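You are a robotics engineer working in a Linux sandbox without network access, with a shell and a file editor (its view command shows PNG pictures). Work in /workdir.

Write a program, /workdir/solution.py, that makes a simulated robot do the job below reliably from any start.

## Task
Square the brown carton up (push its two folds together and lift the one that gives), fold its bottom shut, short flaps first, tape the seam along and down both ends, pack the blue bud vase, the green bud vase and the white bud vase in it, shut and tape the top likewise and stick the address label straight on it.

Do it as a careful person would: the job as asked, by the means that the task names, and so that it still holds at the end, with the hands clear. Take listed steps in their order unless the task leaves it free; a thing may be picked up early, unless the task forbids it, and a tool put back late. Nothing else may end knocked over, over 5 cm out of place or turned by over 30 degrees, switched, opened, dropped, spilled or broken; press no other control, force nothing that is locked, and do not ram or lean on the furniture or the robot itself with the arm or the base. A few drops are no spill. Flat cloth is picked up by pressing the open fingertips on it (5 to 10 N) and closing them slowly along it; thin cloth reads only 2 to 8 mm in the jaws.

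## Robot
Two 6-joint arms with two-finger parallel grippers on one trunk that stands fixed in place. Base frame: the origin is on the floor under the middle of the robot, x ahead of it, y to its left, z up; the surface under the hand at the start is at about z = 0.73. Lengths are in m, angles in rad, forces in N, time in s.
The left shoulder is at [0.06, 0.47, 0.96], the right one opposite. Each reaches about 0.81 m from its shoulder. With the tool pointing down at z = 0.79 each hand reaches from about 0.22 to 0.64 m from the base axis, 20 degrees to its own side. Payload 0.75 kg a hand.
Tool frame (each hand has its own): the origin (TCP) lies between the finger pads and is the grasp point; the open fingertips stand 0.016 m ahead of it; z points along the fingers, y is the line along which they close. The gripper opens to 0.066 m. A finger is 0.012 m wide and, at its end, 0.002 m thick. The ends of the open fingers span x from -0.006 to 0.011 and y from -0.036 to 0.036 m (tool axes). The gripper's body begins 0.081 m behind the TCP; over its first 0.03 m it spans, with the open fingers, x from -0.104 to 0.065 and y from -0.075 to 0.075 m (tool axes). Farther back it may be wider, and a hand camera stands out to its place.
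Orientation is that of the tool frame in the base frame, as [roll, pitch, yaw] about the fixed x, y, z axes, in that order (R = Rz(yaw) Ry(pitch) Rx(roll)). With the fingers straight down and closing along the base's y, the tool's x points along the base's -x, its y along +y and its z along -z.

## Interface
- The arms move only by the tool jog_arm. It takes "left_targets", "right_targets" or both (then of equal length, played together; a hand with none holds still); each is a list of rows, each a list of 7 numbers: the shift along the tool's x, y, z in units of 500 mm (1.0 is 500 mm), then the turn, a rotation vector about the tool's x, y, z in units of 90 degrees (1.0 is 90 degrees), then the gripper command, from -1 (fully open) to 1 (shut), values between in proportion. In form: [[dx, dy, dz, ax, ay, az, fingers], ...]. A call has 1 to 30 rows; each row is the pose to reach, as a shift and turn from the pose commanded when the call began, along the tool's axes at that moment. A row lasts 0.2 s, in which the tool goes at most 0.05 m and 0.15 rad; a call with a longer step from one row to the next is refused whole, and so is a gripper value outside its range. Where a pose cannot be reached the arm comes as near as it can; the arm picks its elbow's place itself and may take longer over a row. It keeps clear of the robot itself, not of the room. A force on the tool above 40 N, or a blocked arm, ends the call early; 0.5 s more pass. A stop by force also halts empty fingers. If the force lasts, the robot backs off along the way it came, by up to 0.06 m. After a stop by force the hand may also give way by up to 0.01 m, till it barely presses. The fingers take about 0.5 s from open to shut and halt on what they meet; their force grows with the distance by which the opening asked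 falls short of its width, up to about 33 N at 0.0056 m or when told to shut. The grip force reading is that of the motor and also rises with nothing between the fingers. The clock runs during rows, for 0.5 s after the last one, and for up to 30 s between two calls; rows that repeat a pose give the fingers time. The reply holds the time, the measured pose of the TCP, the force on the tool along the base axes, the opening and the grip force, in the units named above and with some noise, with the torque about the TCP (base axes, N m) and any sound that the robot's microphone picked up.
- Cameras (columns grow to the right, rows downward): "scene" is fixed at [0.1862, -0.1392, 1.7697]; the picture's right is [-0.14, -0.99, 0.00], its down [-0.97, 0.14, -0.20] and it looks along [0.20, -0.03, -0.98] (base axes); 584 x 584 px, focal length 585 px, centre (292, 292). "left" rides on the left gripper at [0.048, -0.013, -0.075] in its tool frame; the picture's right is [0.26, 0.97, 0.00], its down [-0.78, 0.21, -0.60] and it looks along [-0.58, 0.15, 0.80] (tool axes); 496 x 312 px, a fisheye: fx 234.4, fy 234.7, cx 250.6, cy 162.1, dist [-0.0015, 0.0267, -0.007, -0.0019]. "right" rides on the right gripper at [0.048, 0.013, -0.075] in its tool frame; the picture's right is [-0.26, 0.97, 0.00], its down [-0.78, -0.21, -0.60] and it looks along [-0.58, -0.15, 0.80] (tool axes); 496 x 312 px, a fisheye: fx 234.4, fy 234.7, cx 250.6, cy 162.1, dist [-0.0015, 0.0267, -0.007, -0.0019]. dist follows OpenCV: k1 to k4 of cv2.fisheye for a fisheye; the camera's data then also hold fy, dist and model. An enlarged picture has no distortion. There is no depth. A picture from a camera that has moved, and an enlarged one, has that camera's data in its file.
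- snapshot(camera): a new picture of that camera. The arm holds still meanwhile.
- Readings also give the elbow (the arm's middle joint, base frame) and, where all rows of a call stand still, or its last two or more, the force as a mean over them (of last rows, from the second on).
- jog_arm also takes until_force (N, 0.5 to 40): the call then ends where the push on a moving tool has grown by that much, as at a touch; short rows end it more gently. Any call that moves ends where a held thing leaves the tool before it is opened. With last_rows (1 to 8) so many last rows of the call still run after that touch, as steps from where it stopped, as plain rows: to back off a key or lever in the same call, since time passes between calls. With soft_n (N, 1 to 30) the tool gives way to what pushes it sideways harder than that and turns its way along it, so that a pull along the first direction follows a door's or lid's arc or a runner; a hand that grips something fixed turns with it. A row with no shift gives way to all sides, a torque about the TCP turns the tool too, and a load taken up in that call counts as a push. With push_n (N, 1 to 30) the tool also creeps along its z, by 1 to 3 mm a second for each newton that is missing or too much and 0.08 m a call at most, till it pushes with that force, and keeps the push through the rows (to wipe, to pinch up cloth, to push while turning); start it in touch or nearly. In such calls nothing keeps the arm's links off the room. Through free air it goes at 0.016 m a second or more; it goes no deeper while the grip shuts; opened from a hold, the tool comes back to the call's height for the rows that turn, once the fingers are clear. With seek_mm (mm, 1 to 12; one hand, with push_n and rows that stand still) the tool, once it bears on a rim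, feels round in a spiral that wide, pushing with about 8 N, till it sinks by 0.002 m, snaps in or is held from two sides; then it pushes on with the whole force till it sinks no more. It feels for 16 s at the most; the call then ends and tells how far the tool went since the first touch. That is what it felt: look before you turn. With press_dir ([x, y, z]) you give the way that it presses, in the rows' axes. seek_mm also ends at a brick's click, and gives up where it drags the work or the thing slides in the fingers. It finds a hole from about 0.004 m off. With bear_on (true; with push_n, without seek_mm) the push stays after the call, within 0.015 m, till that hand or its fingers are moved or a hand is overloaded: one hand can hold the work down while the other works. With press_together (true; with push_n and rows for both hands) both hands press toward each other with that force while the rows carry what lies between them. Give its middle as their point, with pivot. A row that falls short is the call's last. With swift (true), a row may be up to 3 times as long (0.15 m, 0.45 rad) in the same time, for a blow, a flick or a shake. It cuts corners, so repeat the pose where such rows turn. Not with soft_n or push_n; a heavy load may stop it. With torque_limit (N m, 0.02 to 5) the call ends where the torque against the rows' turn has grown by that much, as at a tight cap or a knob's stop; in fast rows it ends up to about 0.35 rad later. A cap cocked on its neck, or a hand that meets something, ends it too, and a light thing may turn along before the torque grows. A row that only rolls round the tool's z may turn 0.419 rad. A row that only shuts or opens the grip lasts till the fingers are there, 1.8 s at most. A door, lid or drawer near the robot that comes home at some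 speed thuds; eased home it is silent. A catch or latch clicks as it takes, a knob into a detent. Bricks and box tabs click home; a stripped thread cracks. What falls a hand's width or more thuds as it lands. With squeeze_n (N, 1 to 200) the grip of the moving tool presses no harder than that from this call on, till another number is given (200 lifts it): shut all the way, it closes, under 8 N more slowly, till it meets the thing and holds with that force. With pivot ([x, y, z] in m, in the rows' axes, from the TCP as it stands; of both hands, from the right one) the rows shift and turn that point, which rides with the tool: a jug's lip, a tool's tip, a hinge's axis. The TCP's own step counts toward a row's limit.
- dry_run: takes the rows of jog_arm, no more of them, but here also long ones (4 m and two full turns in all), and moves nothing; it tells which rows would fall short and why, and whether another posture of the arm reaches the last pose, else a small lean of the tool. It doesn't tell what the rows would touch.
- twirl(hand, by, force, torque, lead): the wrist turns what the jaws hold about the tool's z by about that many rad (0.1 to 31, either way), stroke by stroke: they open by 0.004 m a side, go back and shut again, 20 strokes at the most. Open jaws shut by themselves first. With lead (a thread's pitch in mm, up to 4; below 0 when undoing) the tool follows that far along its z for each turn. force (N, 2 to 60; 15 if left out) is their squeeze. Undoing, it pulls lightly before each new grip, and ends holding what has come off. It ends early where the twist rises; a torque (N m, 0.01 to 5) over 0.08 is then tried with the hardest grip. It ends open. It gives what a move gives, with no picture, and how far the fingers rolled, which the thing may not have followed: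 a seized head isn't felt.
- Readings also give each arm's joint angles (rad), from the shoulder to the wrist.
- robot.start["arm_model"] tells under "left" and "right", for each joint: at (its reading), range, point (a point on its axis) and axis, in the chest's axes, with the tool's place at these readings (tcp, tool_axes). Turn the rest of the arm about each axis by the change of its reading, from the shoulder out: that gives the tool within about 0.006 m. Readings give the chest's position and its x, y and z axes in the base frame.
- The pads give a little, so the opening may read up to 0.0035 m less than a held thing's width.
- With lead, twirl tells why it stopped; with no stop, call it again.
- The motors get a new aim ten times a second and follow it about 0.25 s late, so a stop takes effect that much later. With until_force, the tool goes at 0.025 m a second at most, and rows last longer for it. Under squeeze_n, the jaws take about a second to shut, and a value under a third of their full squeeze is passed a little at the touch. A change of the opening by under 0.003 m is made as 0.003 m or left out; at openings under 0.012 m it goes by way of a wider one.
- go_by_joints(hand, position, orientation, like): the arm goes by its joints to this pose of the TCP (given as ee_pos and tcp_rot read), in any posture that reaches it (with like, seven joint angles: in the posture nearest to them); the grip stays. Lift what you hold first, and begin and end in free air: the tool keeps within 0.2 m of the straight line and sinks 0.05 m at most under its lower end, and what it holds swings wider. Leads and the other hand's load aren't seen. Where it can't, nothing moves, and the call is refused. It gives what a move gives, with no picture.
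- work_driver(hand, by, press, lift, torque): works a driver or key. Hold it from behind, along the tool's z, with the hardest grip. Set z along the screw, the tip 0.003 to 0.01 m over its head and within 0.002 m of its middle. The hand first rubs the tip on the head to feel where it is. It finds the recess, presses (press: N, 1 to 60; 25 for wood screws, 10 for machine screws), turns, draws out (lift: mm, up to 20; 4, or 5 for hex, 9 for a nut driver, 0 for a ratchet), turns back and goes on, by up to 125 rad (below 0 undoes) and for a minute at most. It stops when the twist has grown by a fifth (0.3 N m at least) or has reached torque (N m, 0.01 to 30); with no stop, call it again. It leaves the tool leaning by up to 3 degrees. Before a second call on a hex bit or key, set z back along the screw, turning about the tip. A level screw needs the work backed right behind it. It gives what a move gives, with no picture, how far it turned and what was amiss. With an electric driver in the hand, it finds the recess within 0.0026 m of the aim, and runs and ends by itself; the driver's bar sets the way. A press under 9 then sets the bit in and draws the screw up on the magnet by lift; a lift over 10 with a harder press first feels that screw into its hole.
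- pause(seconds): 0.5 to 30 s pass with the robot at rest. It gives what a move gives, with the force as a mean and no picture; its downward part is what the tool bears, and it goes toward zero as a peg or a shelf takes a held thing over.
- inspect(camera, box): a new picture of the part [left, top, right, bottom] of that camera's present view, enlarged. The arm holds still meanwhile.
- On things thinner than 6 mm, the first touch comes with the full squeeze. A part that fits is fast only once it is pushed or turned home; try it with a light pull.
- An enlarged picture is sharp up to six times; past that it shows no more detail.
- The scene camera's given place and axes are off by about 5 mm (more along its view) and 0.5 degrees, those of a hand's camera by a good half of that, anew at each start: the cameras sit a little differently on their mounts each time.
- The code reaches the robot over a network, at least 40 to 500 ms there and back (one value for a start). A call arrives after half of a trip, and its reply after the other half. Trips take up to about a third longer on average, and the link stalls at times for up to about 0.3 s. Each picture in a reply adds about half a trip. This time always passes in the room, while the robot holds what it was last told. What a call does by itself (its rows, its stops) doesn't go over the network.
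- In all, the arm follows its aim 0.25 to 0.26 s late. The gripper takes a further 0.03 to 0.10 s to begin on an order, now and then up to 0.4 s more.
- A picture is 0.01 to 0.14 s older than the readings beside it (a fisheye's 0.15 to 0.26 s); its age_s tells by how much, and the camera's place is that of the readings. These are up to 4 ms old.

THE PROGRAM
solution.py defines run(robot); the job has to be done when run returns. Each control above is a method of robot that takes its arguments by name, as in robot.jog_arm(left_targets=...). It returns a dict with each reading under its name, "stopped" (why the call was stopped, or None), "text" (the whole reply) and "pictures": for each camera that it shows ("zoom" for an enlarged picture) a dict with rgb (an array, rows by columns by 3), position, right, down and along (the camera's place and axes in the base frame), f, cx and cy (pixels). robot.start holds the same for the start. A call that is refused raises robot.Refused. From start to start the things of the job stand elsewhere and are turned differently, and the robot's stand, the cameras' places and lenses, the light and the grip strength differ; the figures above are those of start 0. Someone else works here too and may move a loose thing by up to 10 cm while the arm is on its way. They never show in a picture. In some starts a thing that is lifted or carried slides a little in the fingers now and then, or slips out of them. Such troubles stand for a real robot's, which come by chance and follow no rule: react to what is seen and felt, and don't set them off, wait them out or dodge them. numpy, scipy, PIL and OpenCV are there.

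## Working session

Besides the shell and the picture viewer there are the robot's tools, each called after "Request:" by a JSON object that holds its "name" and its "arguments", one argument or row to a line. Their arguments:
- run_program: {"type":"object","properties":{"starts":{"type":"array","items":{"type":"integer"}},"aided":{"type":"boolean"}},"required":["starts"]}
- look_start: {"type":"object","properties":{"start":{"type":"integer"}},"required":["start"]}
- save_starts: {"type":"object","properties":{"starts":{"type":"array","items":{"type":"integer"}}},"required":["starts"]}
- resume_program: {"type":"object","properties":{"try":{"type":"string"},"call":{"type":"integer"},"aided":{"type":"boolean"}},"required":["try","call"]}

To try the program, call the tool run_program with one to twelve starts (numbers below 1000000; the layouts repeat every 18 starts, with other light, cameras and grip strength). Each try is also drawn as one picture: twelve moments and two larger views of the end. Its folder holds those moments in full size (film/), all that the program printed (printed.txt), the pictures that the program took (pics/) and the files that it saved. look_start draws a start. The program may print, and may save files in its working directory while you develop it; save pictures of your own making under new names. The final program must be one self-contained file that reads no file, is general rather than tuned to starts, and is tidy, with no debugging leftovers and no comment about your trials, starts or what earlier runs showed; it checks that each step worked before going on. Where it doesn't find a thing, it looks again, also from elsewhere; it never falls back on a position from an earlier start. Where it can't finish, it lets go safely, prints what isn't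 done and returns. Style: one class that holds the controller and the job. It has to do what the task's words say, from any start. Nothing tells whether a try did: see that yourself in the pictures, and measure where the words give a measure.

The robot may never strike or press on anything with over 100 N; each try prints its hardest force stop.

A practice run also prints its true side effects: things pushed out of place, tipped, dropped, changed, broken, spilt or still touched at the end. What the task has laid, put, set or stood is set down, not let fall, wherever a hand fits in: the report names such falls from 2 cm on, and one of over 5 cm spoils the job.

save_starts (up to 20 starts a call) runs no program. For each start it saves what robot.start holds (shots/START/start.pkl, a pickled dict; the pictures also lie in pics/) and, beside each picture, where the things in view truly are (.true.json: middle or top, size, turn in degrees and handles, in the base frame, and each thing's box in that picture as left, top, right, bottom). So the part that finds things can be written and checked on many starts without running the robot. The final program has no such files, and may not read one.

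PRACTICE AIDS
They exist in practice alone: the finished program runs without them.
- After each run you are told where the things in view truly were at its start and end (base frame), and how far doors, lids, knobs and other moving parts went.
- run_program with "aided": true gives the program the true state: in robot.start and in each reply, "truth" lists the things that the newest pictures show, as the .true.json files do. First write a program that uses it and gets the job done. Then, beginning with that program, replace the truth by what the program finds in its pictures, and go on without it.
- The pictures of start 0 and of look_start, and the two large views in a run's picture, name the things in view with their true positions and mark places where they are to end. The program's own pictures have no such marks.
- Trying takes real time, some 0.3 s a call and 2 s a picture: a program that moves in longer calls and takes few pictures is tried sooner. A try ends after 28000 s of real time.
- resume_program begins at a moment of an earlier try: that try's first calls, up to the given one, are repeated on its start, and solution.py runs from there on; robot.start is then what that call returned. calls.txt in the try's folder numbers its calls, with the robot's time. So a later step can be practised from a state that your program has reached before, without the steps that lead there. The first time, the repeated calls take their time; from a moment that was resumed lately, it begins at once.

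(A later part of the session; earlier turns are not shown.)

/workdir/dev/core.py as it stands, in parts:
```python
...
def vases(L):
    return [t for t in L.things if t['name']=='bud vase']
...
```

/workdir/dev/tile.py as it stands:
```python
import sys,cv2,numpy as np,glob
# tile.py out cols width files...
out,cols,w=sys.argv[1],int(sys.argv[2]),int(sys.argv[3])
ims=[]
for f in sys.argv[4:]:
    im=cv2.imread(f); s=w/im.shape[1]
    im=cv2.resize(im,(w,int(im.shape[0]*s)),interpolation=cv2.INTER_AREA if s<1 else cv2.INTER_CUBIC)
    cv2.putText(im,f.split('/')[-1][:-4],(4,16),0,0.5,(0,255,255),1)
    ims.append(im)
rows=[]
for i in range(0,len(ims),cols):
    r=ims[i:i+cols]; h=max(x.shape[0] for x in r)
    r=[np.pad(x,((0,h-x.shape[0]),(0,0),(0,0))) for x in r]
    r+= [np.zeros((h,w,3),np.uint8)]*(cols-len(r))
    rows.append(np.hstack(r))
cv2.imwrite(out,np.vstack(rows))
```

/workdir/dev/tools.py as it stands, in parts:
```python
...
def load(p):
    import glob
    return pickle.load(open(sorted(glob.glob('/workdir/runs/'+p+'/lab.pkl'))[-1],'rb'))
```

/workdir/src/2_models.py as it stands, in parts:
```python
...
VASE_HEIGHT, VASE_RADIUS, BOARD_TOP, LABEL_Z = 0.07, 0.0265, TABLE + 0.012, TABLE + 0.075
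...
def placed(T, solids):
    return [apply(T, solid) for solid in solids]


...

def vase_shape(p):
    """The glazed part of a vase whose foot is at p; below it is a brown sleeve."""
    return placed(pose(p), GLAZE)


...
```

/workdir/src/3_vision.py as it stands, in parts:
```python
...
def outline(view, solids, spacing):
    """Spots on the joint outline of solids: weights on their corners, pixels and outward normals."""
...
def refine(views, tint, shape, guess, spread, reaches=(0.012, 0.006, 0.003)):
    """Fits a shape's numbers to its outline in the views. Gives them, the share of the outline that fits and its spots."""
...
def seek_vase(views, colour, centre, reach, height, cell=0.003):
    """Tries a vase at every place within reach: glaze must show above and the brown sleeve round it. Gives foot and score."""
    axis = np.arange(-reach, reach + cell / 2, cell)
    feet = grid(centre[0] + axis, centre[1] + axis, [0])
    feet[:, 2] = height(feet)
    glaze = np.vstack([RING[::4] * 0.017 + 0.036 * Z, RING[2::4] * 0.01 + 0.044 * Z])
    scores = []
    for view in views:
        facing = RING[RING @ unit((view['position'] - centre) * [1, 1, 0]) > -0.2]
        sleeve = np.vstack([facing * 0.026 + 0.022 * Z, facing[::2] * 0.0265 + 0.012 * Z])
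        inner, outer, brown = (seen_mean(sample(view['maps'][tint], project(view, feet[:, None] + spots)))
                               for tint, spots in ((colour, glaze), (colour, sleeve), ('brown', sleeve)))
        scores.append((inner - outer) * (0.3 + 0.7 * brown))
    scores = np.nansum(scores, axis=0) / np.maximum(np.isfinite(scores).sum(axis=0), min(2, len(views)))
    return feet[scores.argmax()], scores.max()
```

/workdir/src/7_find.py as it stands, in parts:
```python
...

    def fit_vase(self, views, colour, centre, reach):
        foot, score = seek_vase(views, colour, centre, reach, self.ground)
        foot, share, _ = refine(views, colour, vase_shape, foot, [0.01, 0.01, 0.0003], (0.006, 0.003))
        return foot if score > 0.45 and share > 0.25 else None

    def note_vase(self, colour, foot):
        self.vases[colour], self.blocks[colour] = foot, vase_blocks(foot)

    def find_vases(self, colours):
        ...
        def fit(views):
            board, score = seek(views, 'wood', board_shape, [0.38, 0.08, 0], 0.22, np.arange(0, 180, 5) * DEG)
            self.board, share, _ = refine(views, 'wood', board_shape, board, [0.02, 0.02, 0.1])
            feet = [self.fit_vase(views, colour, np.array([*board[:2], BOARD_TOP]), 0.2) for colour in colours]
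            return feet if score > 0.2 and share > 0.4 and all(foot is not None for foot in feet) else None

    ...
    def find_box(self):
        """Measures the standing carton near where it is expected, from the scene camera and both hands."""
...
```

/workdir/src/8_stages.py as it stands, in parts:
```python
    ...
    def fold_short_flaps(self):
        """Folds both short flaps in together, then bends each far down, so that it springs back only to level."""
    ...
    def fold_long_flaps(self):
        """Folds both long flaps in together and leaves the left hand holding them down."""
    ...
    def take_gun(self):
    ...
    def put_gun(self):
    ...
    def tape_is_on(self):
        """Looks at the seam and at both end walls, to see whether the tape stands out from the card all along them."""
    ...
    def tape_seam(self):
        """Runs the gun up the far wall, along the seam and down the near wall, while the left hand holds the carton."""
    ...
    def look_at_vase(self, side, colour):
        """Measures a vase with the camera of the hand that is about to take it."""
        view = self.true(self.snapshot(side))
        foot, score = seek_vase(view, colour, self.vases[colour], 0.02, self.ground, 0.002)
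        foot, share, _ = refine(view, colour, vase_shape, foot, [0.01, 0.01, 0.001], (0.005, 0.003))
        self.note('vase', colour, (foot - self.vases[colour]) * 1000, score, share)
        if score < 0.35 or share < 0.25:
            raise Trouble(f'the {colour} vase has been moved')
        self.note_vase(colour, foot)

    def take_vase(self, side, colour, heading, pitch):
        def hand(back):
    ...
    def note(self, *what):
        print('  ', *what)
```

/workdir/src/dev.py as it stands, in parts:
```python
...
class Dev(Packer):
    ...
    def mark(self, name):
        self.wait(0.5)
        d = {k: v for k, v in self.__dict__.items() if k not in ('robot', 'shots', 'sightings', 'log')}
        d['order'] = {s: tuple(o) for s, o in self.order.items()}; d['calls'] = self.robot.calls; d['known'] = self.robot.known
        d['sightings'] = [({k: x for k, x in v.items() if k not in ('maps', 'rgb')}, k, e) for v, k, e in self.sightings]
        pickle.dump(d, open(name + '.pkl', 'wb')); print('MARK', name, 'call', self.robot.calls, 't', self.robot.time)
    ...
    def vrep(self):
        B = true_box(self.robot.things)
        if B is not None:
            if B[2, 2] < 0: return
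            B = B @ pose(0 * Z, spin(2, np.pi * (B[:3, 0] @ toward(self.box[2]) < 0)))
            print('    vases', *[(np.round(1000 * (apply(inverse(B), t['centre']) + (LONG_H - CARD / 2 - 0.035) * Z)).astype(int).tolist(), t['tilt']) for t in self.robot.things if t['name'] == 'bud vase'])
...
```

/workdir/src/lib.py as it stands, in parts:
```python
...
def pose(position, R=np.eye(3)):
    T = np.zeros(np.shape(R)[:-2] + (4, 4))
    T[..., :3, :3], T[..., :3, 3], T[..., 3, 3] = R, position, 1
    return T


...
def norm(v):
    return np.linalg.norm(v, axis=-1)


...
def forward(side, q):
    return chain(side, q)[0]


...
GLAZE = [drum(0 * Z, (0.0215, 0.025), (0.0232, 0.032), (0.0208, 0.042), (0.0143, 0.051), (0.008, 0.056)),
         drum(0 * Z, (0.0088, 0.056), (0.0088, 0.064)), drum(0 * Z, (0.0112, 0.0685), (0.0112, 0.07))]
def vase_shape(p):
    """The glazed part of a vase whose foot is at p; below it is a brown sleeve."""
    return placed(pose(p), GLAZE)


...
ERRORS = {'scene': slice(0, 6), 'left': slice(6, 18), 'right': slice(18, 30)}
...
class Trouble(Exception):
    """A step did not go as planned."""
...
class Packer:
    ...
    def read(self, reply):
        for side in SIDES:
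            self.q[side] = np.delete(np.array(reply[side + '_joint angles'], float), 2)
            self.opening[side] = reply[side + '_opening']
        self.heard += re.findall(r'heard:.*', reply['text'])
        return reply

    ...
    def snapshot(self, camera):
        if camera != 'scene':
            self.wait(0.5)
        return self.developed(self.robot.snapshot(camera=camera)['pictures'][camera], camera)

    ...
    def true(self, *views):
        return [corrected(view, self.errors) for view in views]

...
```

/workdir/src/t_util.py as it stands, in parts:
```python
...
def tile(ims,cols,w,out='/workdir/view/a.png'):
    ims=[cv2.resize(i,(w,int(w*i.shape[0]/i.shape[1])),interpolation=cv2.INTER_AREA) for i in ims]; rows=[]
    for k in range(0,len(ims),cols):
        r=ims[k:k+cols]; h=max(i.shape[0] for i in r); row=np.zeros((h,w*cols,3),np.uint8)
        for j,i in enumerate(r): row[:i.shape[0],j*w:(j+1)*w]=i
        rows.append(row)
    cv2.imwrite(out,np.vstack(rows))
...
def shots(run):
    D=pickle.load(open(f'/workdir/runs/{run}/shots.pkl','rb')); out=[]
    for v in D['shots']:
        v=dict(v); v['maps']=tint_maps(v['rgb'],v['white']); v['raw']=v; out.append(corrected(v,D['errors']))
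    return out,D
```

View /workdir/view/a.png

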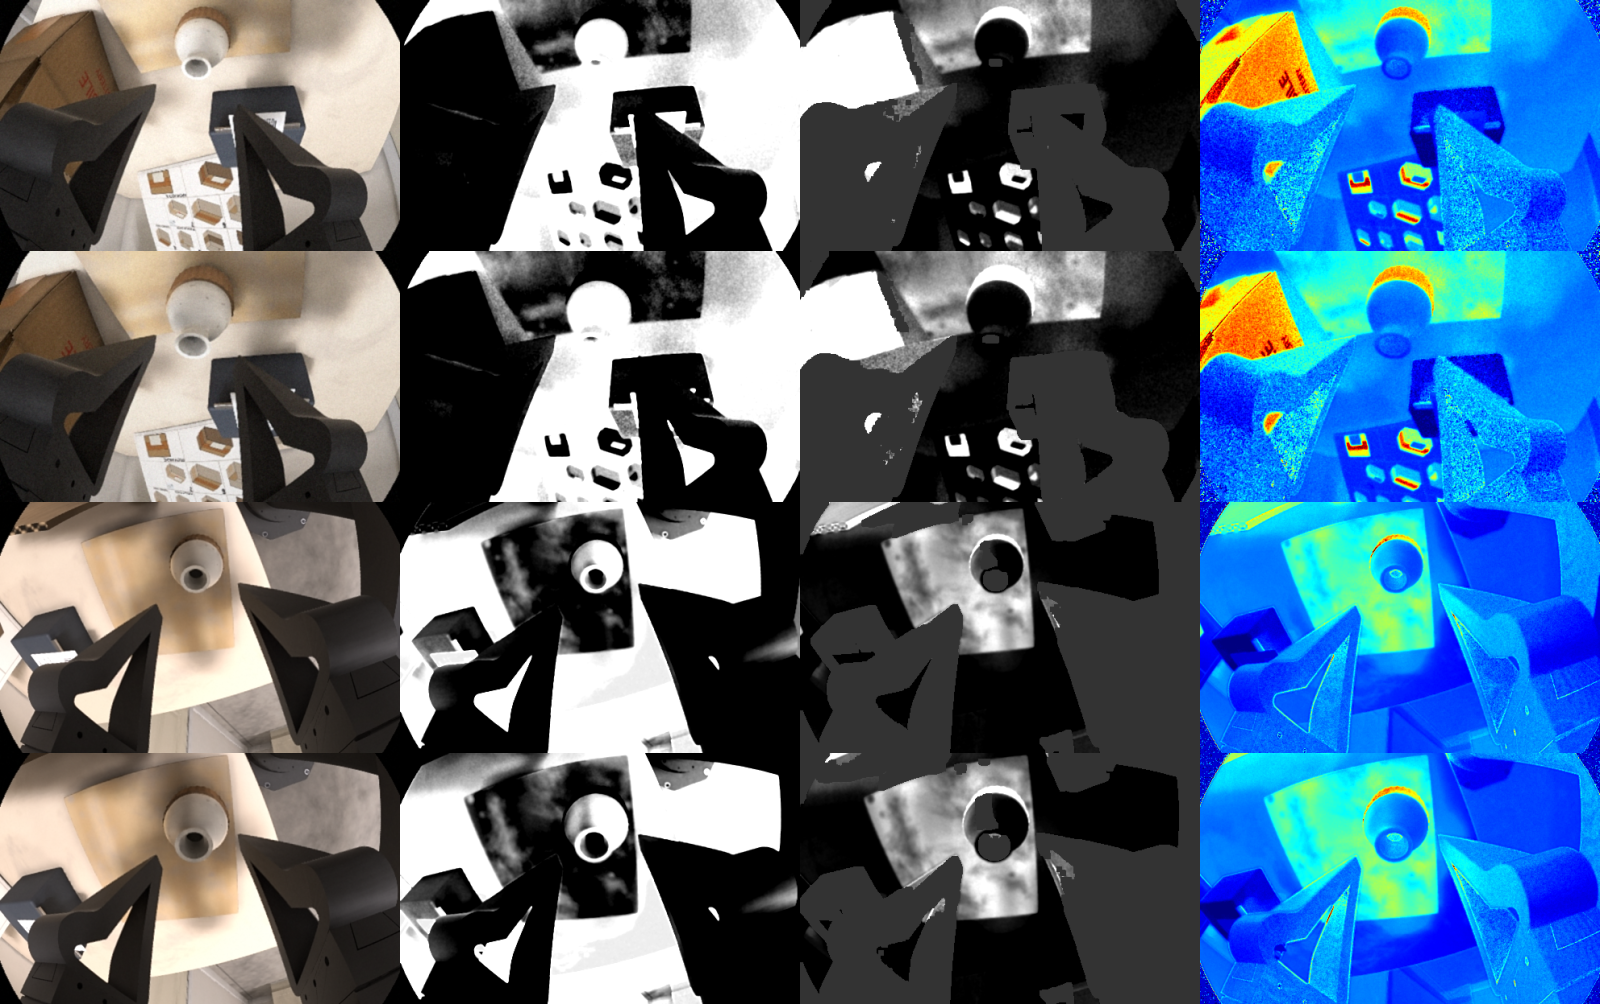

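```bash
cd /workdir/src; cat > t17.py <<'E'
from t_util import *
S,D=shots('084_start3')
V=[v for v in S if v['camera']!='scene']
ims=[]
for k,c in ((2,'blue'),(8,'green'),(14,'white'),(16,'white'),(17,'white'),(18,'white')):
    v=V[k]
    T=[t for t in v['truth'] if t['name']=='bud vase']
    hand=forward(v['camera'],v['q']+D['errors'][ERRORS[v['camera']]][:6])
    t=min(T,key=lambda t:norm(np.array(t['centre'])-hand[:3,3])); foot=np.array(t['centre'])-0.035*Z
    p,share,h=refine([v],c,lambda p:vase_shape([*p,foot[2]]),foot[:2],[0.01,0.01],(0.008,0.005,0.003))
    p3,share3,h=refine([v],c,vase_shape,[*p,foot[2]],[0.01,0.01,0.02],(0.005,0.003))
    print(k,foot,t['tilt'],t['size'],(p-foot[:2])*1000,share,(p3-foot)*1000,share3, hand[:3,2])
    im=cv2.resize(v['rgb'][:,:,::-1],None,fx=4,fy=4,interpolation=cv2.INTER_CUBIC).copy()
    for u in outline(v,vase_shape([*p,foot[2]]),0.003)[1]: cv2.circle(im,(int(4*u[0]),int(4*u[1])),2,(255,0,255),-1)
    ims.append(im[:700,600:1400])
tile(ims,3,500)
E
python3 t17.py
```

```text
2 [0.393 0.086 0.742] 0 [0.053, 0.053, 0.07] [9.076 0.725] 0.825 [ 8.434 -0.07   1.256] 0.7948717948717948 [ 0.234  0.383 -0.894]
8 [ 0.369 -0.007  0.742] 0 [0.053, 0.053, 0.07] [ 9.059 -1.688] 0.9512195121951219 [ 6.896 -0.495  3.003] 0.926829268292683 [ 0.397 -0.179 -0.9  ]
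14 [0.46  0.017 0.742] 0 [0.053, 0.053, 0.07] [2.47  0.235] 0.42105263157894735 [-0.104  4.169  9.404] 0.4473684210526316 [ 0.233 -0.253 -0.939]
16 [0.355 0.002 0.742] 0 [0.053, 0.053, 0.07] [6.227 1.147] 0.5862068965517241 [ 5.706 -3.967 12.664] 1.0 [ 0.002  0.014 -1.   ]
17 [0.355 0.002 0.742] 0 [0.053, 0.053, 0.07] [6.127 0.119] 0.5714285714285714 [ 6.347 -3.718  8.62 ] 0.896551724137931 [ 0.003  0.016 -1.   ]
18 [0.355 0.002 0.742] 0 [0.053, 0.053, 0.07] [ 6.203 -1.139] 0.53125 [ 6.383 -3.449  6.682] 0.71875 [ 0.003  0.012 -1.   ]
```

View /workdir/view/a.png

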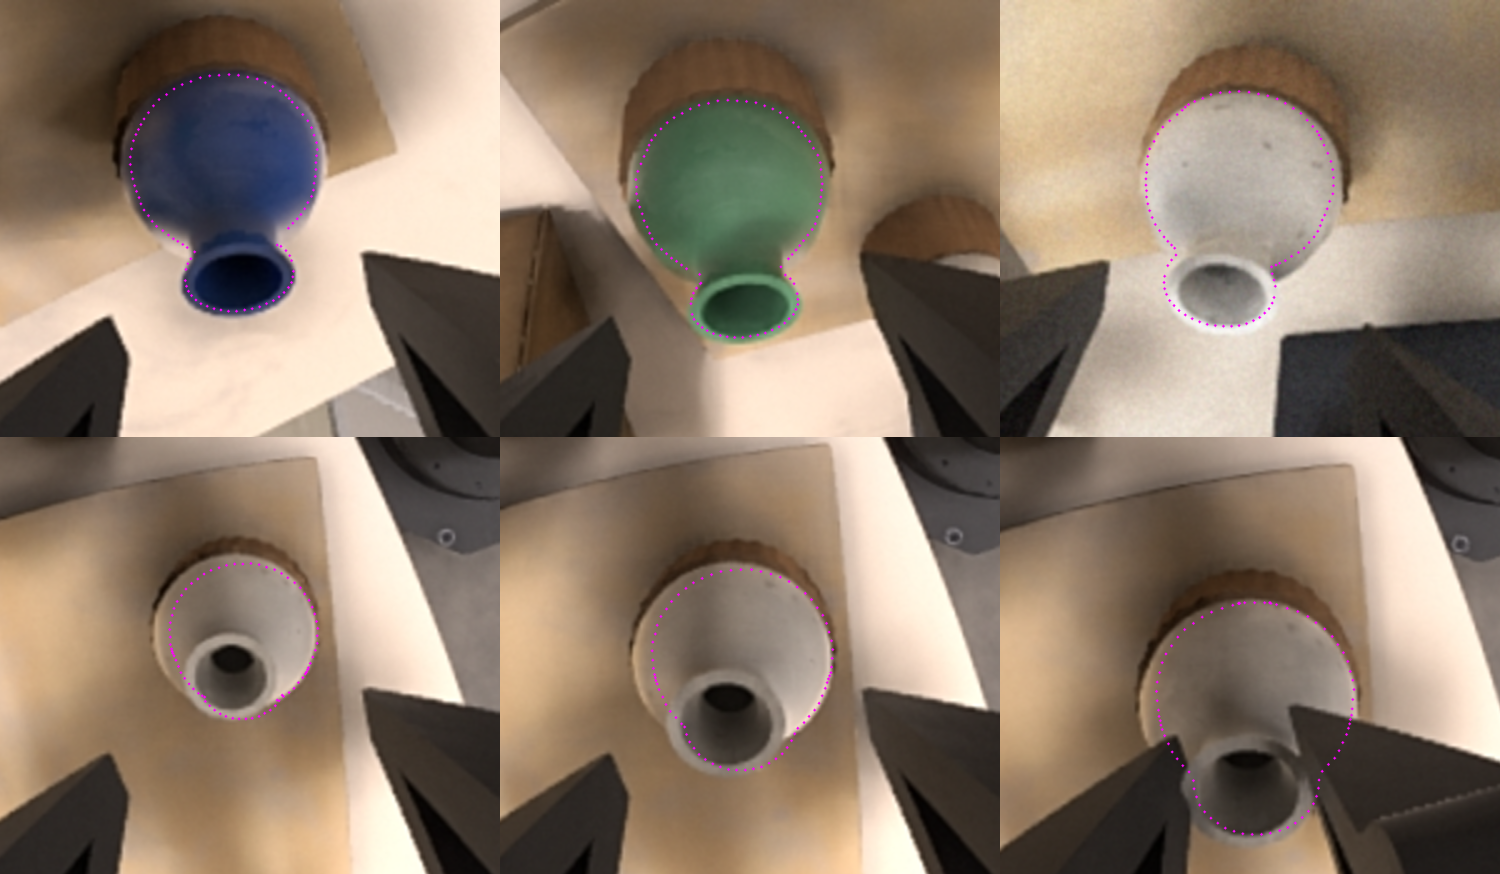

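```bash
cd /workdir/src; cat > t17.py <<'E'
from t_util import *
S,D=shots('084_start3')
V=[v for v in S if v['camera']!='scene']
for k,c in ((1,'blue'),(2,'blue'),(7,'green'),(8,'green'),(13,'white'),(14,'white'),(16,'white'),(17,'white')):
    v=V[k]
    T=[t for t in v['truth'] if t['name']=='bud vase']
    hand=forward(v['camera'],v['q']+D['errors'][ERRORS[v['camera']]][:6])
    t=min(T,key=lambda t:norm(np.array(t['centre'])-hand[:3,3])); foot=np.array(t['centre'])-0.035*Z
    p,share,h=refine([v],c,lambda p:[s*[p[2],p[2],1]+[p[0],p[1],foot[2]] for s in GLAZE],[*foot[:2],1],[0.01,0.01,0.2],(0.008,0.005,0.003,0.003))
    print(k,c,(p[:2]-foot[:2])*1000,p[2],share)
E
python3 t17.py
```

```text
1 blue [8.66  0.309] 0.9930864024443232 0.8157894736842105
2 blue [9.078 0.723] 0.9999882311164819 0.825
7 green [ 9.354 -2.423] 1.0315725320402886 0.9473684210526315
8 green [ 9.551 -2.249] 1.039220669247069 0.925
13 white [ 5.062 -0.655] 1.0905717301324138 0.59375
14 white [ 4.649 -0.368] 1.0867948437805401 0.4594594594594595
16 white [ 8.214 -0.032] 1.1014202268824465 0.9642857142857143
17 white [ 8.429 -0.225] 1.1008134238804919 0.896551724137931
```

```bash
cd /workdir/src; cat x/square.py x/flaps.py x/tape.py; python3 - <<'E'
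s=open('2_models.py').read()
s=s.replace('''def vase_shape(p):
    """The glazed part of a vase whose foot is at p; below it is a brown sleeve."""
    return placed(pose(p), GLAZE)''','''def vase_shape(foot, colour):
    """The glazed part of a vase; below it is a brown sleeve. The darker the glaze, the more of its edge is lost in gloss."""
    swell = {'blue': 1.0, 'green': 1.035, 'white': 1.095}[colour]
    return [solid * [swell, swell, 1] + foot for solid in GLAZE]''')
open('2_models.py','w').write(s)
s=open('3_vision.py').read()
s=s.replace('''    """Tries a vase at every place within reach: glaze must show above and the brown sleeve round it. Gives foot and score."""''',
'''    """Tries a vase at every place within reach: glaze must show above and the brown sleeve round it. Gives its foot or None."""''')
s=s.replace('''    return feet[scores.argmax()], scores.max()
''','''    x, y, z = feet[scores.argmax()]
    spot, share, _ = refine(views, colour, lambda p: vase_shape([*p, z], colour), [x, y], [0.01, 0.01], (0.005, 0.003))
    return np.array([*spot, z]) if scores.max() > 0.35 and share > 0.2 else None
''')
open('3_vision.py','w').write(s)
s=open('7_find.py').read()
a=s.index('    def fit_vase'); b=s.index('    def note_vase')
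s=s[:a]+s[b:]
s=s.replace("feet = [self.fit_vase(views, colour, np.array([*board[:2], BOARD_TOP]), 0.2) for colour in colours]","feet = [seek_vase(views, colour, np.array([*board[:2], BOARD_TOP]), 0.2, self.ground) for colour in colours]")
open('7_find.py','w').write(s)
s=open('8_stages.py').read()
a=s.index("        view = self.true(self.snapshot(side))\n        foot, score"); b=s.index("        self.note_vase(colour, foot)\n\n    def take_vase")
s=s[:a]+"""        foot = seek_vase(self.true(self.snapshot(side)), colour, self.vases[colour], 0.02, self.ground, 0.002)
        if foot is None:
            raise Trouble(f'the {colour} vase has been moved')
        self.note('vase', colour, (foot - self.vases[colour]) * 1000)
"""+s[b:]
open('8_stages.py','w').write(s)
E
cat > x/top.py <<'E'

STATE='084_start3/packed'
def experiment(J):
    J.find_box(); J.fold_short_flaps(); J.find_box(); J.vrep(); J.mark('short'); J.fold_long_flaps(); J.mark('held')
    J.take_gun(); J.tape_seam(); J.put_gun(); print(J.tape_is_on()); J.mark('taped')
E
./mk.sh x/top.py
```

```text
def experiment(J):
    J.tag='survey'; J.survey(); K=J.robot.known
    print('label',J.label,K['address label']['centre'],'gun',J.gun,J.vases)
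    J.make_room(); print('board',J.board,K['vase board']['centre'],K['vase board']['yaw'])
    J.drag_flat(); print('flat',J.flat,np.array(list(squaring_margins(J.flat,J.flat,J.obstacles(['carton']))))); J.mark('dragged')
    J.tag='tube'; J.open_carton(); print('tube',J.tube[:2],J.tube[2:]/DEG); J.see('tube',[*J.tube[:2],0.8]); J.mark('square')
    J.stand_carton(np.array([0.39,-0.21,150*DEG])); J.park(); J.see('stood'); J.mark('stood')
STATE='076_start3/stood'
def experiment(J):
    J.spread_flaps(); J.find_box()
    J.fold_short_flaps(); J.find_box(); J.see('short')
    J.fold_long_flaps(); J.mark('held')
    J.tag='gun'; J.take_gun(); J.tape_seam(); J.put_gun(); J.park(); J.see('end',half=0.14); J.mark('taped')
STATE='079_start3/held'
def experiment(J):
    J.tag='gun'; J.take_gun(); J.tape_seam(); J.put_gun(); J.tape_is_on(); J.mark('taped')
```

Request:
{"name": "resume_program", "arguments": {
  "try": "084_start3",
  "call": 516,
  "aided": true
}}

```text
start 3: the program ran to its end; ended at 1094 s after 154 calls; force stops 0; side effects: none; picture: runs/085_start3/film.png
truly, at the start (base frame, m): bud vase middle [0.38, 0.05, 0.777], turned 71.0 degrees; brown carton inside top [0.447, -0.244, 0.798], turned -109.0 degrees; bud vase middle [0.356, -0.044, 0.777], turned 71.0 degrees; bud vase middle [0.447, -0.019, 0.777], turned 71.0 degrees; address label middle [0.59, 0.017, 0.805], turned -110.0 degrees; brown carton back bottom flap middle [0.368, -0.354, 0.74], turned to 0.0 degrees (shut 90.0, open 0.0); brown carton back wall middle [0.445, -0.38, 0.74], turned to 178.0 degrees (shut 90.0, open 0.0); brown carton front bottom flap middle [0.41, -0.231, 0.732], turned to 0.0 degrees (shut 90.0, open 0.0); brown carton left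 bottom flap middle [0.425, -0.199, 0.738], turned to 0.0 degrees (shut 90.0, open 0.0); brown carton left wall middle [0.498, -0.224, 0.738], turned to 2.0 degrees (shut 90.0, open 0.0); brown carton back top flap middle [0.522, -0.407, 0.74], turned to 0.0 degrees (shut 90.0, open 0.0); brown carton front top flap middle [0.564, -0.284, 0.732], turned to 0.0 degrees (shut 90.0, open 0.0); brown carton left top flap middle [0.571, -0.249, 0.738], turned to 0.0 degrees (shut 90.0, open 0.0); vase board middle [0.405, -0.01, 0.736], turned -109.0 degrees; red tape gun middle [0.47, -0.57, 0.759], turned -10.0 degrees
truly, at the end (base frame, m): brown carton middle [0.442, -0.136, 0.78], turned -39.0 degrees; address label middle [0.59, 0.017, 0.805], turned -110.0 degrees; brown carton left top flap middle [0.346, -0.145, 0.824], turned to 90.0 degrees (shut 90.0, open 0.0); brown carton back top flap middle [0.379, -0.215, 0.828], turned to 90.2 degrees (shut 90.0, open 0.0); brown carton back wall middle [0.358, -0.241, 0.78], turned to 90.3 degrees (shut 90.0, open 0.0); brown carton left wall middle [0.321, -0.124, 0.78], turned to 89.7 degrees (shut 90.0, open 0.0); brown carton front top flap middle [0.421, -0.162, 0.828], turned to 90.3 degrees (shut 90.0, open 0.0); brown carton right top flap middle [0.453, -0.232, 0.824], turned to 90.0 degrees (shut 90.0, open 0.0); brown carton right wall middle [0.479, -0.253, 0.78], turned to 89.7 degrees (shut 90.0, open 0.0); vase board middle [0.418, 0.027, 0.736], turned -109.0 degrees
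truly, parts that move: brown carton back bottom flap turns from 90 (shut) to 0 (open) degrees: 0 at the start, 0 to 90.1 on the way, 90 at the end; brown carton back wall turns from 90 (shut) to 0 (open) degrees: 178 at the start, 90.3 to 178 on the way, 90.3 at the end; brown carton front bottom flap turns from 90 (shut) to 0 (open) degrees: 0 at the start, 0 to 90.2 on the way, 90 at the end; brown carton left bottom flap turns from 90 (shut) to 0 (open) degrees: 0 at the start, 0 to 89.9 on the way, 89.7 at the end; brown carton left wall turns from 90 (shut) to 0 (open) degrees: 2 at the start, 2 to 89.7 on the way, 89.7 at the end; brown carton back top flap turns from 90 (shut) to 0 (open) degrees: 0 at the start, -11.2 to 90.4 on the way, 90.2 at the end; brown carton front top flap turns from 90 (shut) to 0 (open) degrees: 0 at the start, -10.4 to 90.4 on the way, 90.3 at the end; brown carton left top flap turns from 90 (shut) to 0 (open) degrees: 0 at the start, 0 to 139.1 on the way, 90 at the end
2174
   gun [-0.09   0.013 85.     0.     6.   ] [-0.091 -0.     0.012] ['heard: rip']
   gun [-0.09   0.012 85.     2.     3.   ] [-0.092 -0.001  0.012] []
   gun [-0.05   0.012 85.     0.     6.   ] [-0.048 -0.001  0.012] ['heard: rip']
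   gun [-0.05   0.013 85.     2.     3.   ] [-0.047 -0.001  0.013] []
   gun [-0.01   0.013 85.     0.     6.   ] [-0.009 -0.     0.012] ['heard: rip']
   gun [-0.01   0.013 85.     2.     3.   ] [-0.008 -0.001  0.013] []
   slip [ 0.024 -0.384  0.021] [-0.1   -0.109  0.182] 0.9347826086956522
 [1013] half: bbf=90.0 btf=90.4 bw=90.3 fbf=90.0 ftf=90.4 lbf=89.7 ltf=90.0 lw=89.7 rtf=90.0 box [ 0.4   -0.188  0.78 ] yaw -39.0 z [ 0. -0.  1.]
    gun slip [2.  1.6 0.3] [-2. -3. -3.] roller [-0.004 -0.004  0.014] 0.0219 0 []
  aside l [ 0.412 -0.137  0.834] e[-2  1  1] F[-3  4 18] r [ 0.434 -0.19   1.018] e[-2  2 -1] F[ 6  2 -2]
   gun [ 0.022  0.013 82.     0.     6.   ] [ 0.025 -0.001  0.012] ['heard: rip']
   gun [ 0.022  0.013 82.     2.     3.   ] [ 0.026 -0.001  0.013] []
   gun [ 0.054  0.013 70.     0.     6.   ] [ 0.051 -0.001  0.014] ['heard: rip']
   gun [ 0.054  0.014 70.     2.     3.   ] [0.052 0.002 0.013] []
   gun [ 0.083  0.014 59.     0.     6.   ] [ 0.08  -0.001  0.014] ['heard: rip']
   gun [ 0.083  0.015 59.     2.     3.   ] [0.081 0.    0.014] []
   slip [0.337 0.337 0.235] [ 0.024 -0.315 -0.002] 0.9565217391304348
 [1030] along: bbf=90.0 btf=90.3 bw=90.3 fbf=90.0 ftf=90.3 lbf=89.7 ltf=90.0 lw=89.7 rtf=90.0 box [ 0.4   -0.188  0.78 ] yaw -39.0 z [0. 0. 1.]
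    gun slip [0.  1.2 0.5] [-3. -5.  1.] roller [ 0.087 -0.001  0.013] 0.0219 0 []
   gun [ 0.123 -0.011 32.   ] [ 0.121  0.    -0.009] []
   gun [ 0.116 -0.011 32.    -8.     3.   ] [ 0.108  0.005 -0.017] ['heard: rip']
   gun [  0.116  -0.034  30.    -10.      4.   ] [ 0.106  0.008 -0.039] ['heard: rip, snap, rip']
 [1040] down: bbf=90.0 btf=90.3 bw=90.3 fbf=90.0 ftf=90.3 lbf=89.7 ltf=90.0 lw=89.7 rtf=90.0 box [ 0.4   -0.188  0.78 ] yaw -38.9 z [0. 0. 1.]
    gun slip [ 0.4  0.7 -2.5] [ -4. -13.   3.] roller [ 0.116  0.011 -0.048] 0.0224 1 ['heard: rip, snap, rip']
   >> 642 ['heard: snap']
   gun [ 0.19   0.036 45.   ] [ 0.19  -0.002  0.037] ['heard: snap']
   slip [ 0.596 -0.644 -0.787] [-0.068 -1.932  3.111] 0.8837209302325582
 [1048] taped: btf=90.2 fbf=90.0 ftf=90.3 lbf=89.7 ltf=90.0 lw=89.7 rtf=90.0 box [ 0.4   -0.188  0.78 ] yaw -39.0 z [ 0. -0.  1.]
   tape [np.True_, True, True]
True
MARK taped call 670 t 1093.7
end 1093.7 calls 670 real 225
```

```bash
cd /workdir; head -c 2600 runs/085_start3/printed.txt; python3 dev/tile.py view/a.png 3 520 $(ls runs/085_start3/pics/*.png | tail -6)
```

```text
   box [ 0.408 -0.193] [142.952  90.292   1.787 -12.104   1.992  -7.8  ] 0.8961303462321792
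   still [-0.853 -0.249] [-0.165 -0.113  0.     0.42  -0.437 -1.162] 0.9473684210526315
  short l [ 0.361 -0.16   0.82 ] e[-1 -1  2] F[ 1 -5  7] r [ 0.456 -0.235  0.818] e[ 4 -7  0] F[ 3 -1  8]
 [841] short: bbf=90.0 btf=-11.2 bw=90.7 ftf=-10.4 lbf=89.7 ltf=103.9 lw=89.3 rbf=89.7 rtf=104.6 rw=89.3 box [ 0.402 -0.193  0.78 ] yaw -37.6 z [-0.  0.  1.]
 [851] over: bbf=90.0 btf=-11.2 bw=90.7 fbf=90.1 ftf=-10.4 lbf=89.7 ltf=109.0 lw=89.3 rtf=60.4 rw=89.3 box [ 0.402 -0.192  0.78 ] yaw -37.6 z [ 0. -0.  1.]
  tuck l [ 0.361 -0.158  0.814] e[-1  1 -4] F[0 2 5] r [ 0.475 -0.245  0.788] e[-2 -1 -3] F[4 2 8]
 [855] tuck: btf=-11.2 bw=90.7 fbf=90.0 ftf=-10.4 lbf=89.7 ltf=110.8 lw=89.3 rbf=89.7 rtf=136.0 rw=89.3 box [ 0.401 -0.193  0.78 ] yaw -37.5 z [ 0. -0.  1.]
 [882] released: bbf=90.0 btf=-11.2 bw=90.7 fbf=90.0 ftf=-10.3 ltf=69.0 lw=89.3 rbf=89.6 rtf=83.0 rw=89.3 box [ 0.401 -0.193  0.78 ] yaw -37.5 z [-0.  0.  1.]
   still [ 0.554 -0.025] [-0.203 -1.171 -0.656 -0.622  0.     0.932] 0.8529411764705882
 [886] over: bbf=90.0 btf=-11.2 bw=90.7 fbf=90.0 ftf=-10.3 lbf=89.6 ltf=69.0 lw=89.3 rbf=89.6 rtf=83.0 box [ 0.402 -0.193  0.78 ] yaw -37.5 z [0. 0. 1.]
  tuck l [ 0.285 -0.061  0.911] e[ 0  2 -1] F[  2 -10  -3] r [ 0.34  -0.143  0.787] e[ 0 -3 -4] F[2 2 7]
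 [890] tuck: bbf=90.0 btf=-11.2 bw=90.7 fbf=90.0 ftf=-10.3 lbf=89.6 ltf=137.1 lw=89.3 rbf=89.6 rtf=83.0 box [ 0.4   -0.192  0.78 ] yaw -37.3 z [0. 0. 1.]
   box [ 0.404 -0.192] [142.094  90.058  88.657 -12.023  88.195  -8.496] 0.8932806324110671
    vases ([-16, 29, 1], 6) ([-18, -33, 1], 6) ([29, -3, 2], 11)
MARK short call 578 t 932.6
   still [-0.165  0.494] [ 0.262 -0.567  0.514 -0.58   0.     0.604] 0.8974358974358975
  long l [ 0.396 -0.165  0.833] e[-3  1  1] F[-7 11 12] r [ 0.379 -0.192  0.835] e[1 0 2] F[-4 -4 14]
 [948] long: bbf=90.0 btf=90.4 bw=90.3 fbf=90.0 ftf=90.4 lbf=89.6 ltf=90.0 lw=89.7 rtf=90.0 rw=89.7 box [ 0.4   -0.188  0.78 ] yaw -39.0 z [ 0. -0.  1.]
  two l [ 0.371 -0.17   0.834] e[-3  1  2] F[ 12 -18   4] r [ 0.379 -0.19   0.835] e[1 2 3] F[-2 -2 13]
 [959] two: bbf=90.0 btf=90.4 bw=90.3 fbf=90.0 ftf=90.4 lbf=89.7 ltf=90.0 lw=89.7 rtf=90.0 rw=89.7 box [ 0.4   -0.188  0.78 ] yaw -39.0 z [ 0. -0.  1.]
  held l [ 0.37  -0.167  0.833] e[-4  4  1] F[  9 -12  11] r [ 0.35  -0.23   0.905] e[2 1 3] F[ 9  4 -6]
 [962] held: bbf=90.0 btf=90.4 bw=90.3 fbf=90.0 ftf=90.4 lbf=89.7 ltf=90.0 lw=89.7 rbf=89.7 rtf=90.0 box [ 0.4   -0.188  0.78 ] yaw -39.0 z [0. 0. 1.]
MARK held call 596 t 963.7
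   gun q [-0.401  
```

View /workdir/view/a.png

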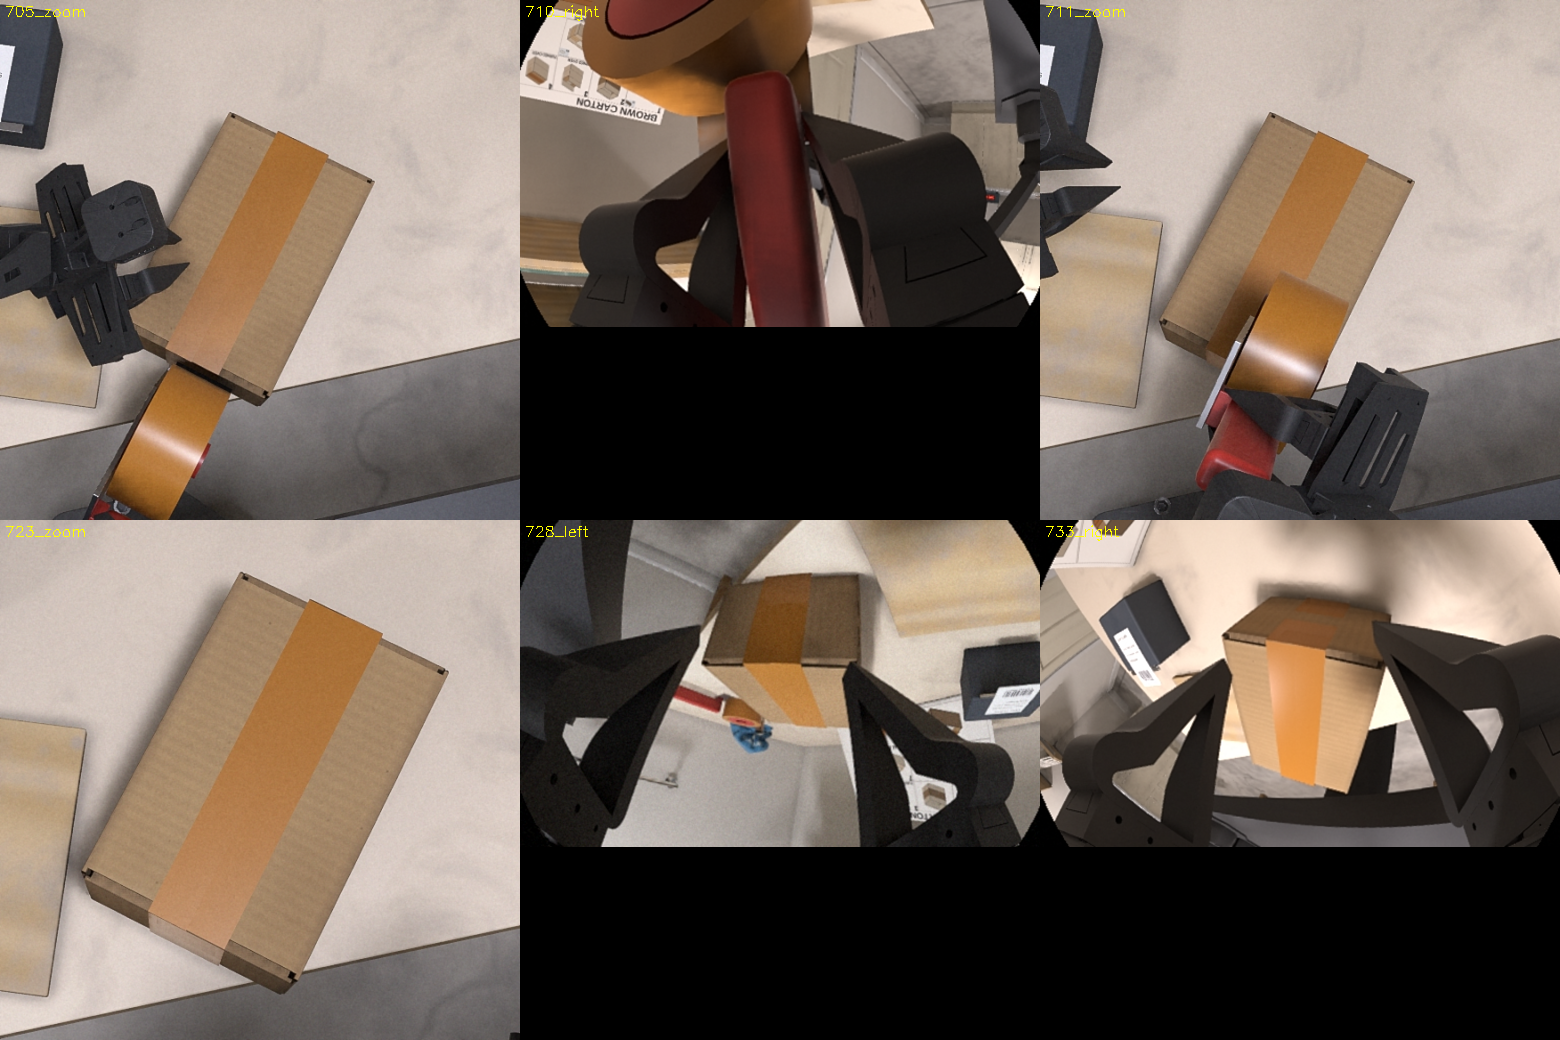

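View /workdir/start0/pics/000_scene.png

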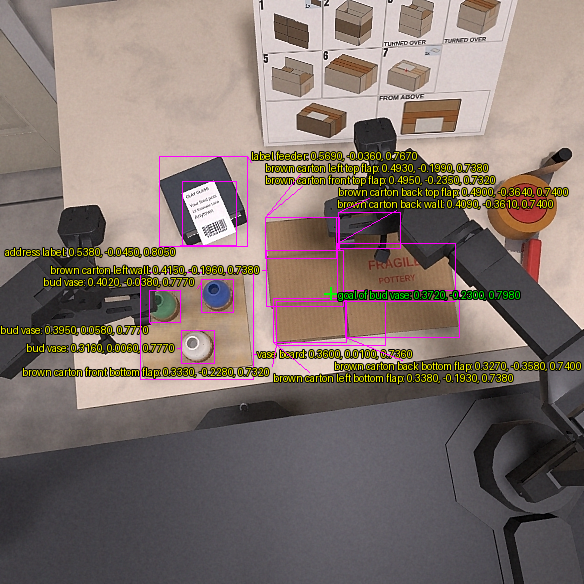

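```bash
cd /workdir; python3 - <<'E'
import json,glob
d=json.load(open(glob.glob('/workdir/shots/3/**/*scene*.true.json',recursive=True)[0]))
T=d if isinstance(d,list) else d.get('things',d)
for t in T:
    if 'label' in t['name'] or 'inside' in t['name']: print(t)
E
ls view dev | tr '\n' ' '
```

```text
{'name': 'brown carton inside', 'top': [0.447, -0.244, 0.798], 'size': [0.188, 0.118], 'yaw': -109.0}
{'name': 'address label', 'centre': [0.59, 0.017, 0.805], 'size': [0.06, 0.102, 0.0], 'yaw': -110.0, 'tilt': 0, 'foot_top_z': [0.804, 0.806], 'box': [162, 197, 208, 258]}
dev: an1.py an10.py an11.py an12.py an2.py an3.pkl an3.py an4.py an5.py an6.py an7.py an8.py an9.py core.py e1.py e10.py e11.py e12.py e13.py e14.py e15.py e16.py e17.py e18.py e19.py e2.py e20.py e21.py e22.py e23.py e24.py e25.py e26.py e27.py e28.py e29.py e3.py e30.py e31.py e32.py e33.py e34.py e35.py e36.py e37.py e38.py e4.py e5.py e6.py e7.py e8.py e9.py hull-1.npy hull1.npy last.sh lay.py mk.sh mont.py tile.py tools.py top.py  view: a.png b.png m0.png m1.png m2.png 
```

```bash
cd /workdir; python3 - <<'E'
import cv2,glob,numpy as np
a=cv2.imread('shots/0/pics/000_scene.png') if glob.glob('shots/0/pics/000_scene.png') else cv2.imread('start0/pics/000_scene.png')
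A=cv2.resize(a[45:145,370:500],None,fx=6,fy=6,interpolation=cv2.INTER_CUBIC)
b=cv2.imread('runs/084_start3/pics/456_left.png'); c=cv2.imread('runs/083_start3/pics/461_right.png')
B=cv2.resize(c[55:195,0:140],(600,600),interpolation=cv2.INTER_CUBIC)
cv2.imwrite('view/a.png',np.hstack([A,B]))
E
ls runs/00[1-4]*/pics | head -40 | tr '\n' ' '
```

```text
runs/002_start1/pics: 000_left.json 000_left.png 000_right.json 000_right.png 000_scene.json 000_scene.png  runs/003_start9/pics: 000_left.json 000_left.png 000_right.json 000_right.png 000_scene.json 000_scene.png 001_zoom.json 001_zoom.png 002_zoom.json 002_zoom.png 003_zoom.json 003_zoom.png 004_zoom.json 004_zoom.png 005_zoom.json 005_zoom.png 006_zoom.json 006_zoom.png 007_zoom.json 007_zoom.png 008_zoom.json 008_zoom.png  runs/004_start12/pics: 000_left.json 000_left.png 000_right.json 000_right.png 000_scene.json 000_scene.png 002_scene.json 
```

View /workdir/view/a.png

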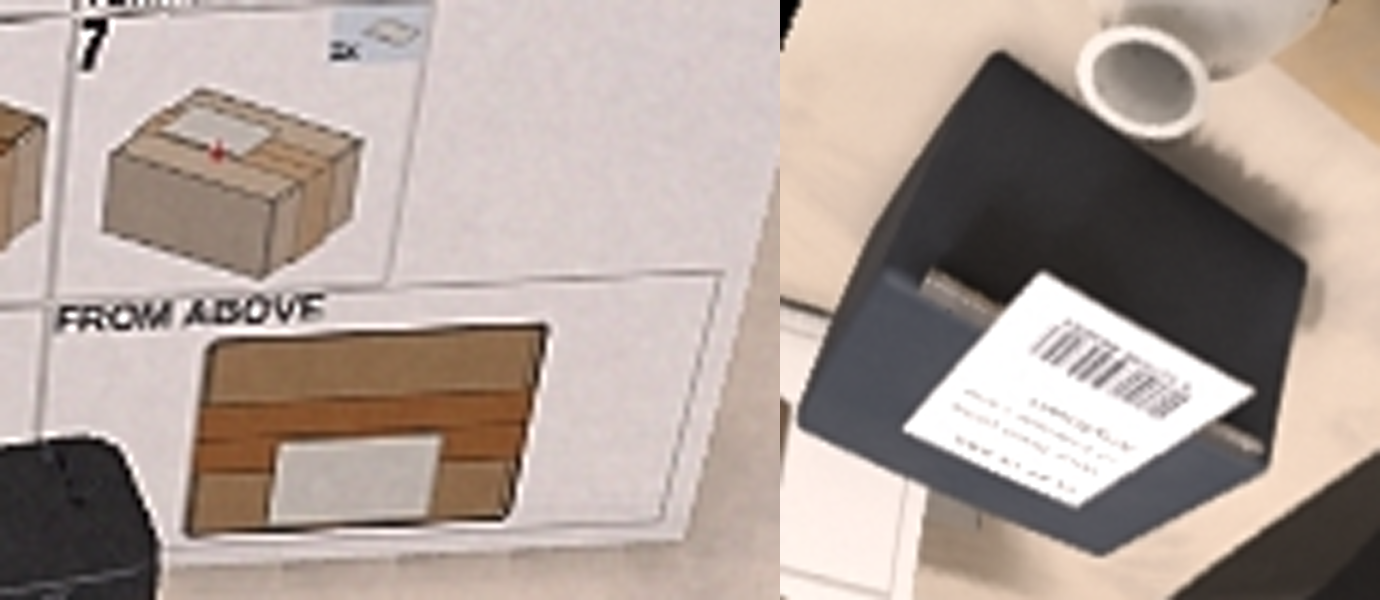

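```bash
cd /workdir/src; cat t16.py | head -14; cat t6.py; grep -n "^def tool" -A22 1_base.py; grep -n "^def ease" -A32 1_base.py
```

```text
from t6 import *
import os
SITES=pickle.load(open('sites.pkl','rb')) if os.path.exists('sites.pkl') else {}
def setup(s):
    place,B,T=world(s); edge=min(0.295,np.vstack(flat_shape(place))[:,0].min(), apply(B['board'][0][0],brick(0*Z,BOARD_HALF))[:,0].min())
    slide=0.04*(s in(0,3,4,7,11,12,14))
    B={k:[(shifted(T_,Y*slide*(k in(0,1,2,'board'))),h) for T_,h in b] for k,b in B.items()}
    if s not in SITES: SITES[s]=plan_work(sum(B.values(),[])+FIXTURES,edge)[0]; pickle.dump(SITES,open('sites.pkl','wb'))
    return B,T,edge,SITES[s]
if __name__=='__main__':
  for s in range(18):
    B,T,edge,site=setup(s); t0=time.time()
    box=np.r_[site,np.pi/2,np.array([0,-12,0,-12])*DEG]; B['carton']=carton_blocks(box_shape(box,True),level(*site[:2],TABLE,site[2]))
    print(s,site[:2],round(site[2]/DEG),end=' ')
from t_util import *
GUNS={8:(0.424,-0.506,9),3:(0.47,-0.57,-10),7:(0.433,-0.633,11)}
def world(s):
    T=things(s); c=T['brown carton']; place=np.r_[np.array(c['centre'][:2])+0.065*toward(c['yaw']*DEG)[:2],c['yaw']*DEG]
    b=T['vase board']; l=T['address label']; B={'board':board_blocks([*b['centre'][:2],b['yaw']*DEG]),'feeder':feeder_blocks([*l['centre'][:2],(l['yaw']+90)*DEG])}
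    for k,v in enumerate(T['vases']): B[k]=vase_blocks(np.r_[v['centre'][:2],BOARD_TOP])
    g=T.get('red tape gun'); g=(*g['centre'][:2],g['yaw']) if g else GUNS.get(s)
    if g: B['gun']=gun_blocks([*(np.array(g[:2])-(spin(2,g[2]*DEG)@[-0.1415,0.051,0])[:2]),g[2]*DEG])
    return place,B,T
if __name__=='__main__':
  for s in range(18):
    place,B,T=world(s); blocks=sum(B.values(),[])+FIXTURES; t0=time.time()
    site,m=plan_squaring(place,blocks); print(s,place[:2],round(place[2]/DEG),'->',site[:2],round(site[2]/DEG),np.array(list(squaring_margins(place,site,blocks))),'%.1fs'%(time.time()-t0))
129:def tool(heading, pitch, roll=0.0):
130-    """Orientation of a tool that points toward a heading, pitch degrees below level; at roll 0 its camera is under it."""
131-    return spin(2, heading) @ spin(1, (90 + pitch) * DEG) @ spin(2, roll * DEG)
132-
133-
134-def tip_at(point, R, x=0.003, y=0.0):
135-    """Tool pose that brings the spot (x, y) of the fingers' end to a point."""
136-    return pose(np.asarray(point) - R @ [x, y, TIP], R)
137-
138-
139-def tip_of(T, x=0.003, y=0.0):
140-    return apply(T, [x, y, TIP])
141-
142-
143-# ---------------------------------------------------------------- kinematics
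144-
145-def chain(side, q):
146-    """Tool pose, elbow, wrist and joint axes of a posture, or of an array of postures."""
147-    s, q = SIGN[side], np.asarray(q).T
148-    waist = spin(2, s * q[0])
149-    elbow = SHOULDER[side] + (waist @ spin(1, q[1] + ELBOW_BEND))[..., 2] * UPPER_ARM
150-    fore = waist @ spin(1, q[1] + q[2])
151-    wrist = elbow + fore[..., 2] * FOREARM
240:def ease(qs):
241-    """How far (rad) postures stay from the joints' ends, from a straight arm and from a straight wrist."""
242-    qs = np.atleast_2d(qs)
243-    flipped = np.ptp(np.sign(qs[:, 4])) > 0
244-    return min((qs - JOINT_LOW).min(), (JOINT_HIGH - qs).min(), qs[:, 2].min() - 0.55,
245-               -0.1 if flipped else np.abs(qs[:, 4]).min() - 0.08)
246-
247-
248-def easiest(side, waypoints):
249-    """The postures that take an arm through waypoints with the most ease; None if there are none."""
250-    poses = [split(waypoint)[0] for waypoint in waypoints]
251-    ways = [follow(side, q, poses) for q in postures(side, poses[0])]
252-    ways = [qs for qs in ways if qs is not None]
253-    return max(ways, key=lambda qs: min(ease(qs), 0.3) + 0.01 * np.sign(qs[0, 4])) if ways else None
254-
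255-
256-def room(side, qs, blocks, points):
257-    """Distance of an arm, whose hand has these points, from each block (rows) in each posture (columns)."""
258-    hand, balls = apply(forward(side, qs), points), arm_balls(side, qs)[:, 6:-3]
259-    return np.array([np.minimum(block_distance(block, hand).min(axis=1),
260-                                (block_distance(block, balls) - BALL_RADII[6:-3]).min(axis=1)) for block in blocks])
261-
262-
263-def arm_gap(left, right):
264-    """Distance between the arms for each pair of postures."""
265-    spans = norm(arm_balls('left', left)[:, :, None] - arm_balls('right', right)[:, None])
266-    return (spans - BALL_RADII - BALL_RADII[:, None]).min(axis=(1, 2))
267-
268-
```

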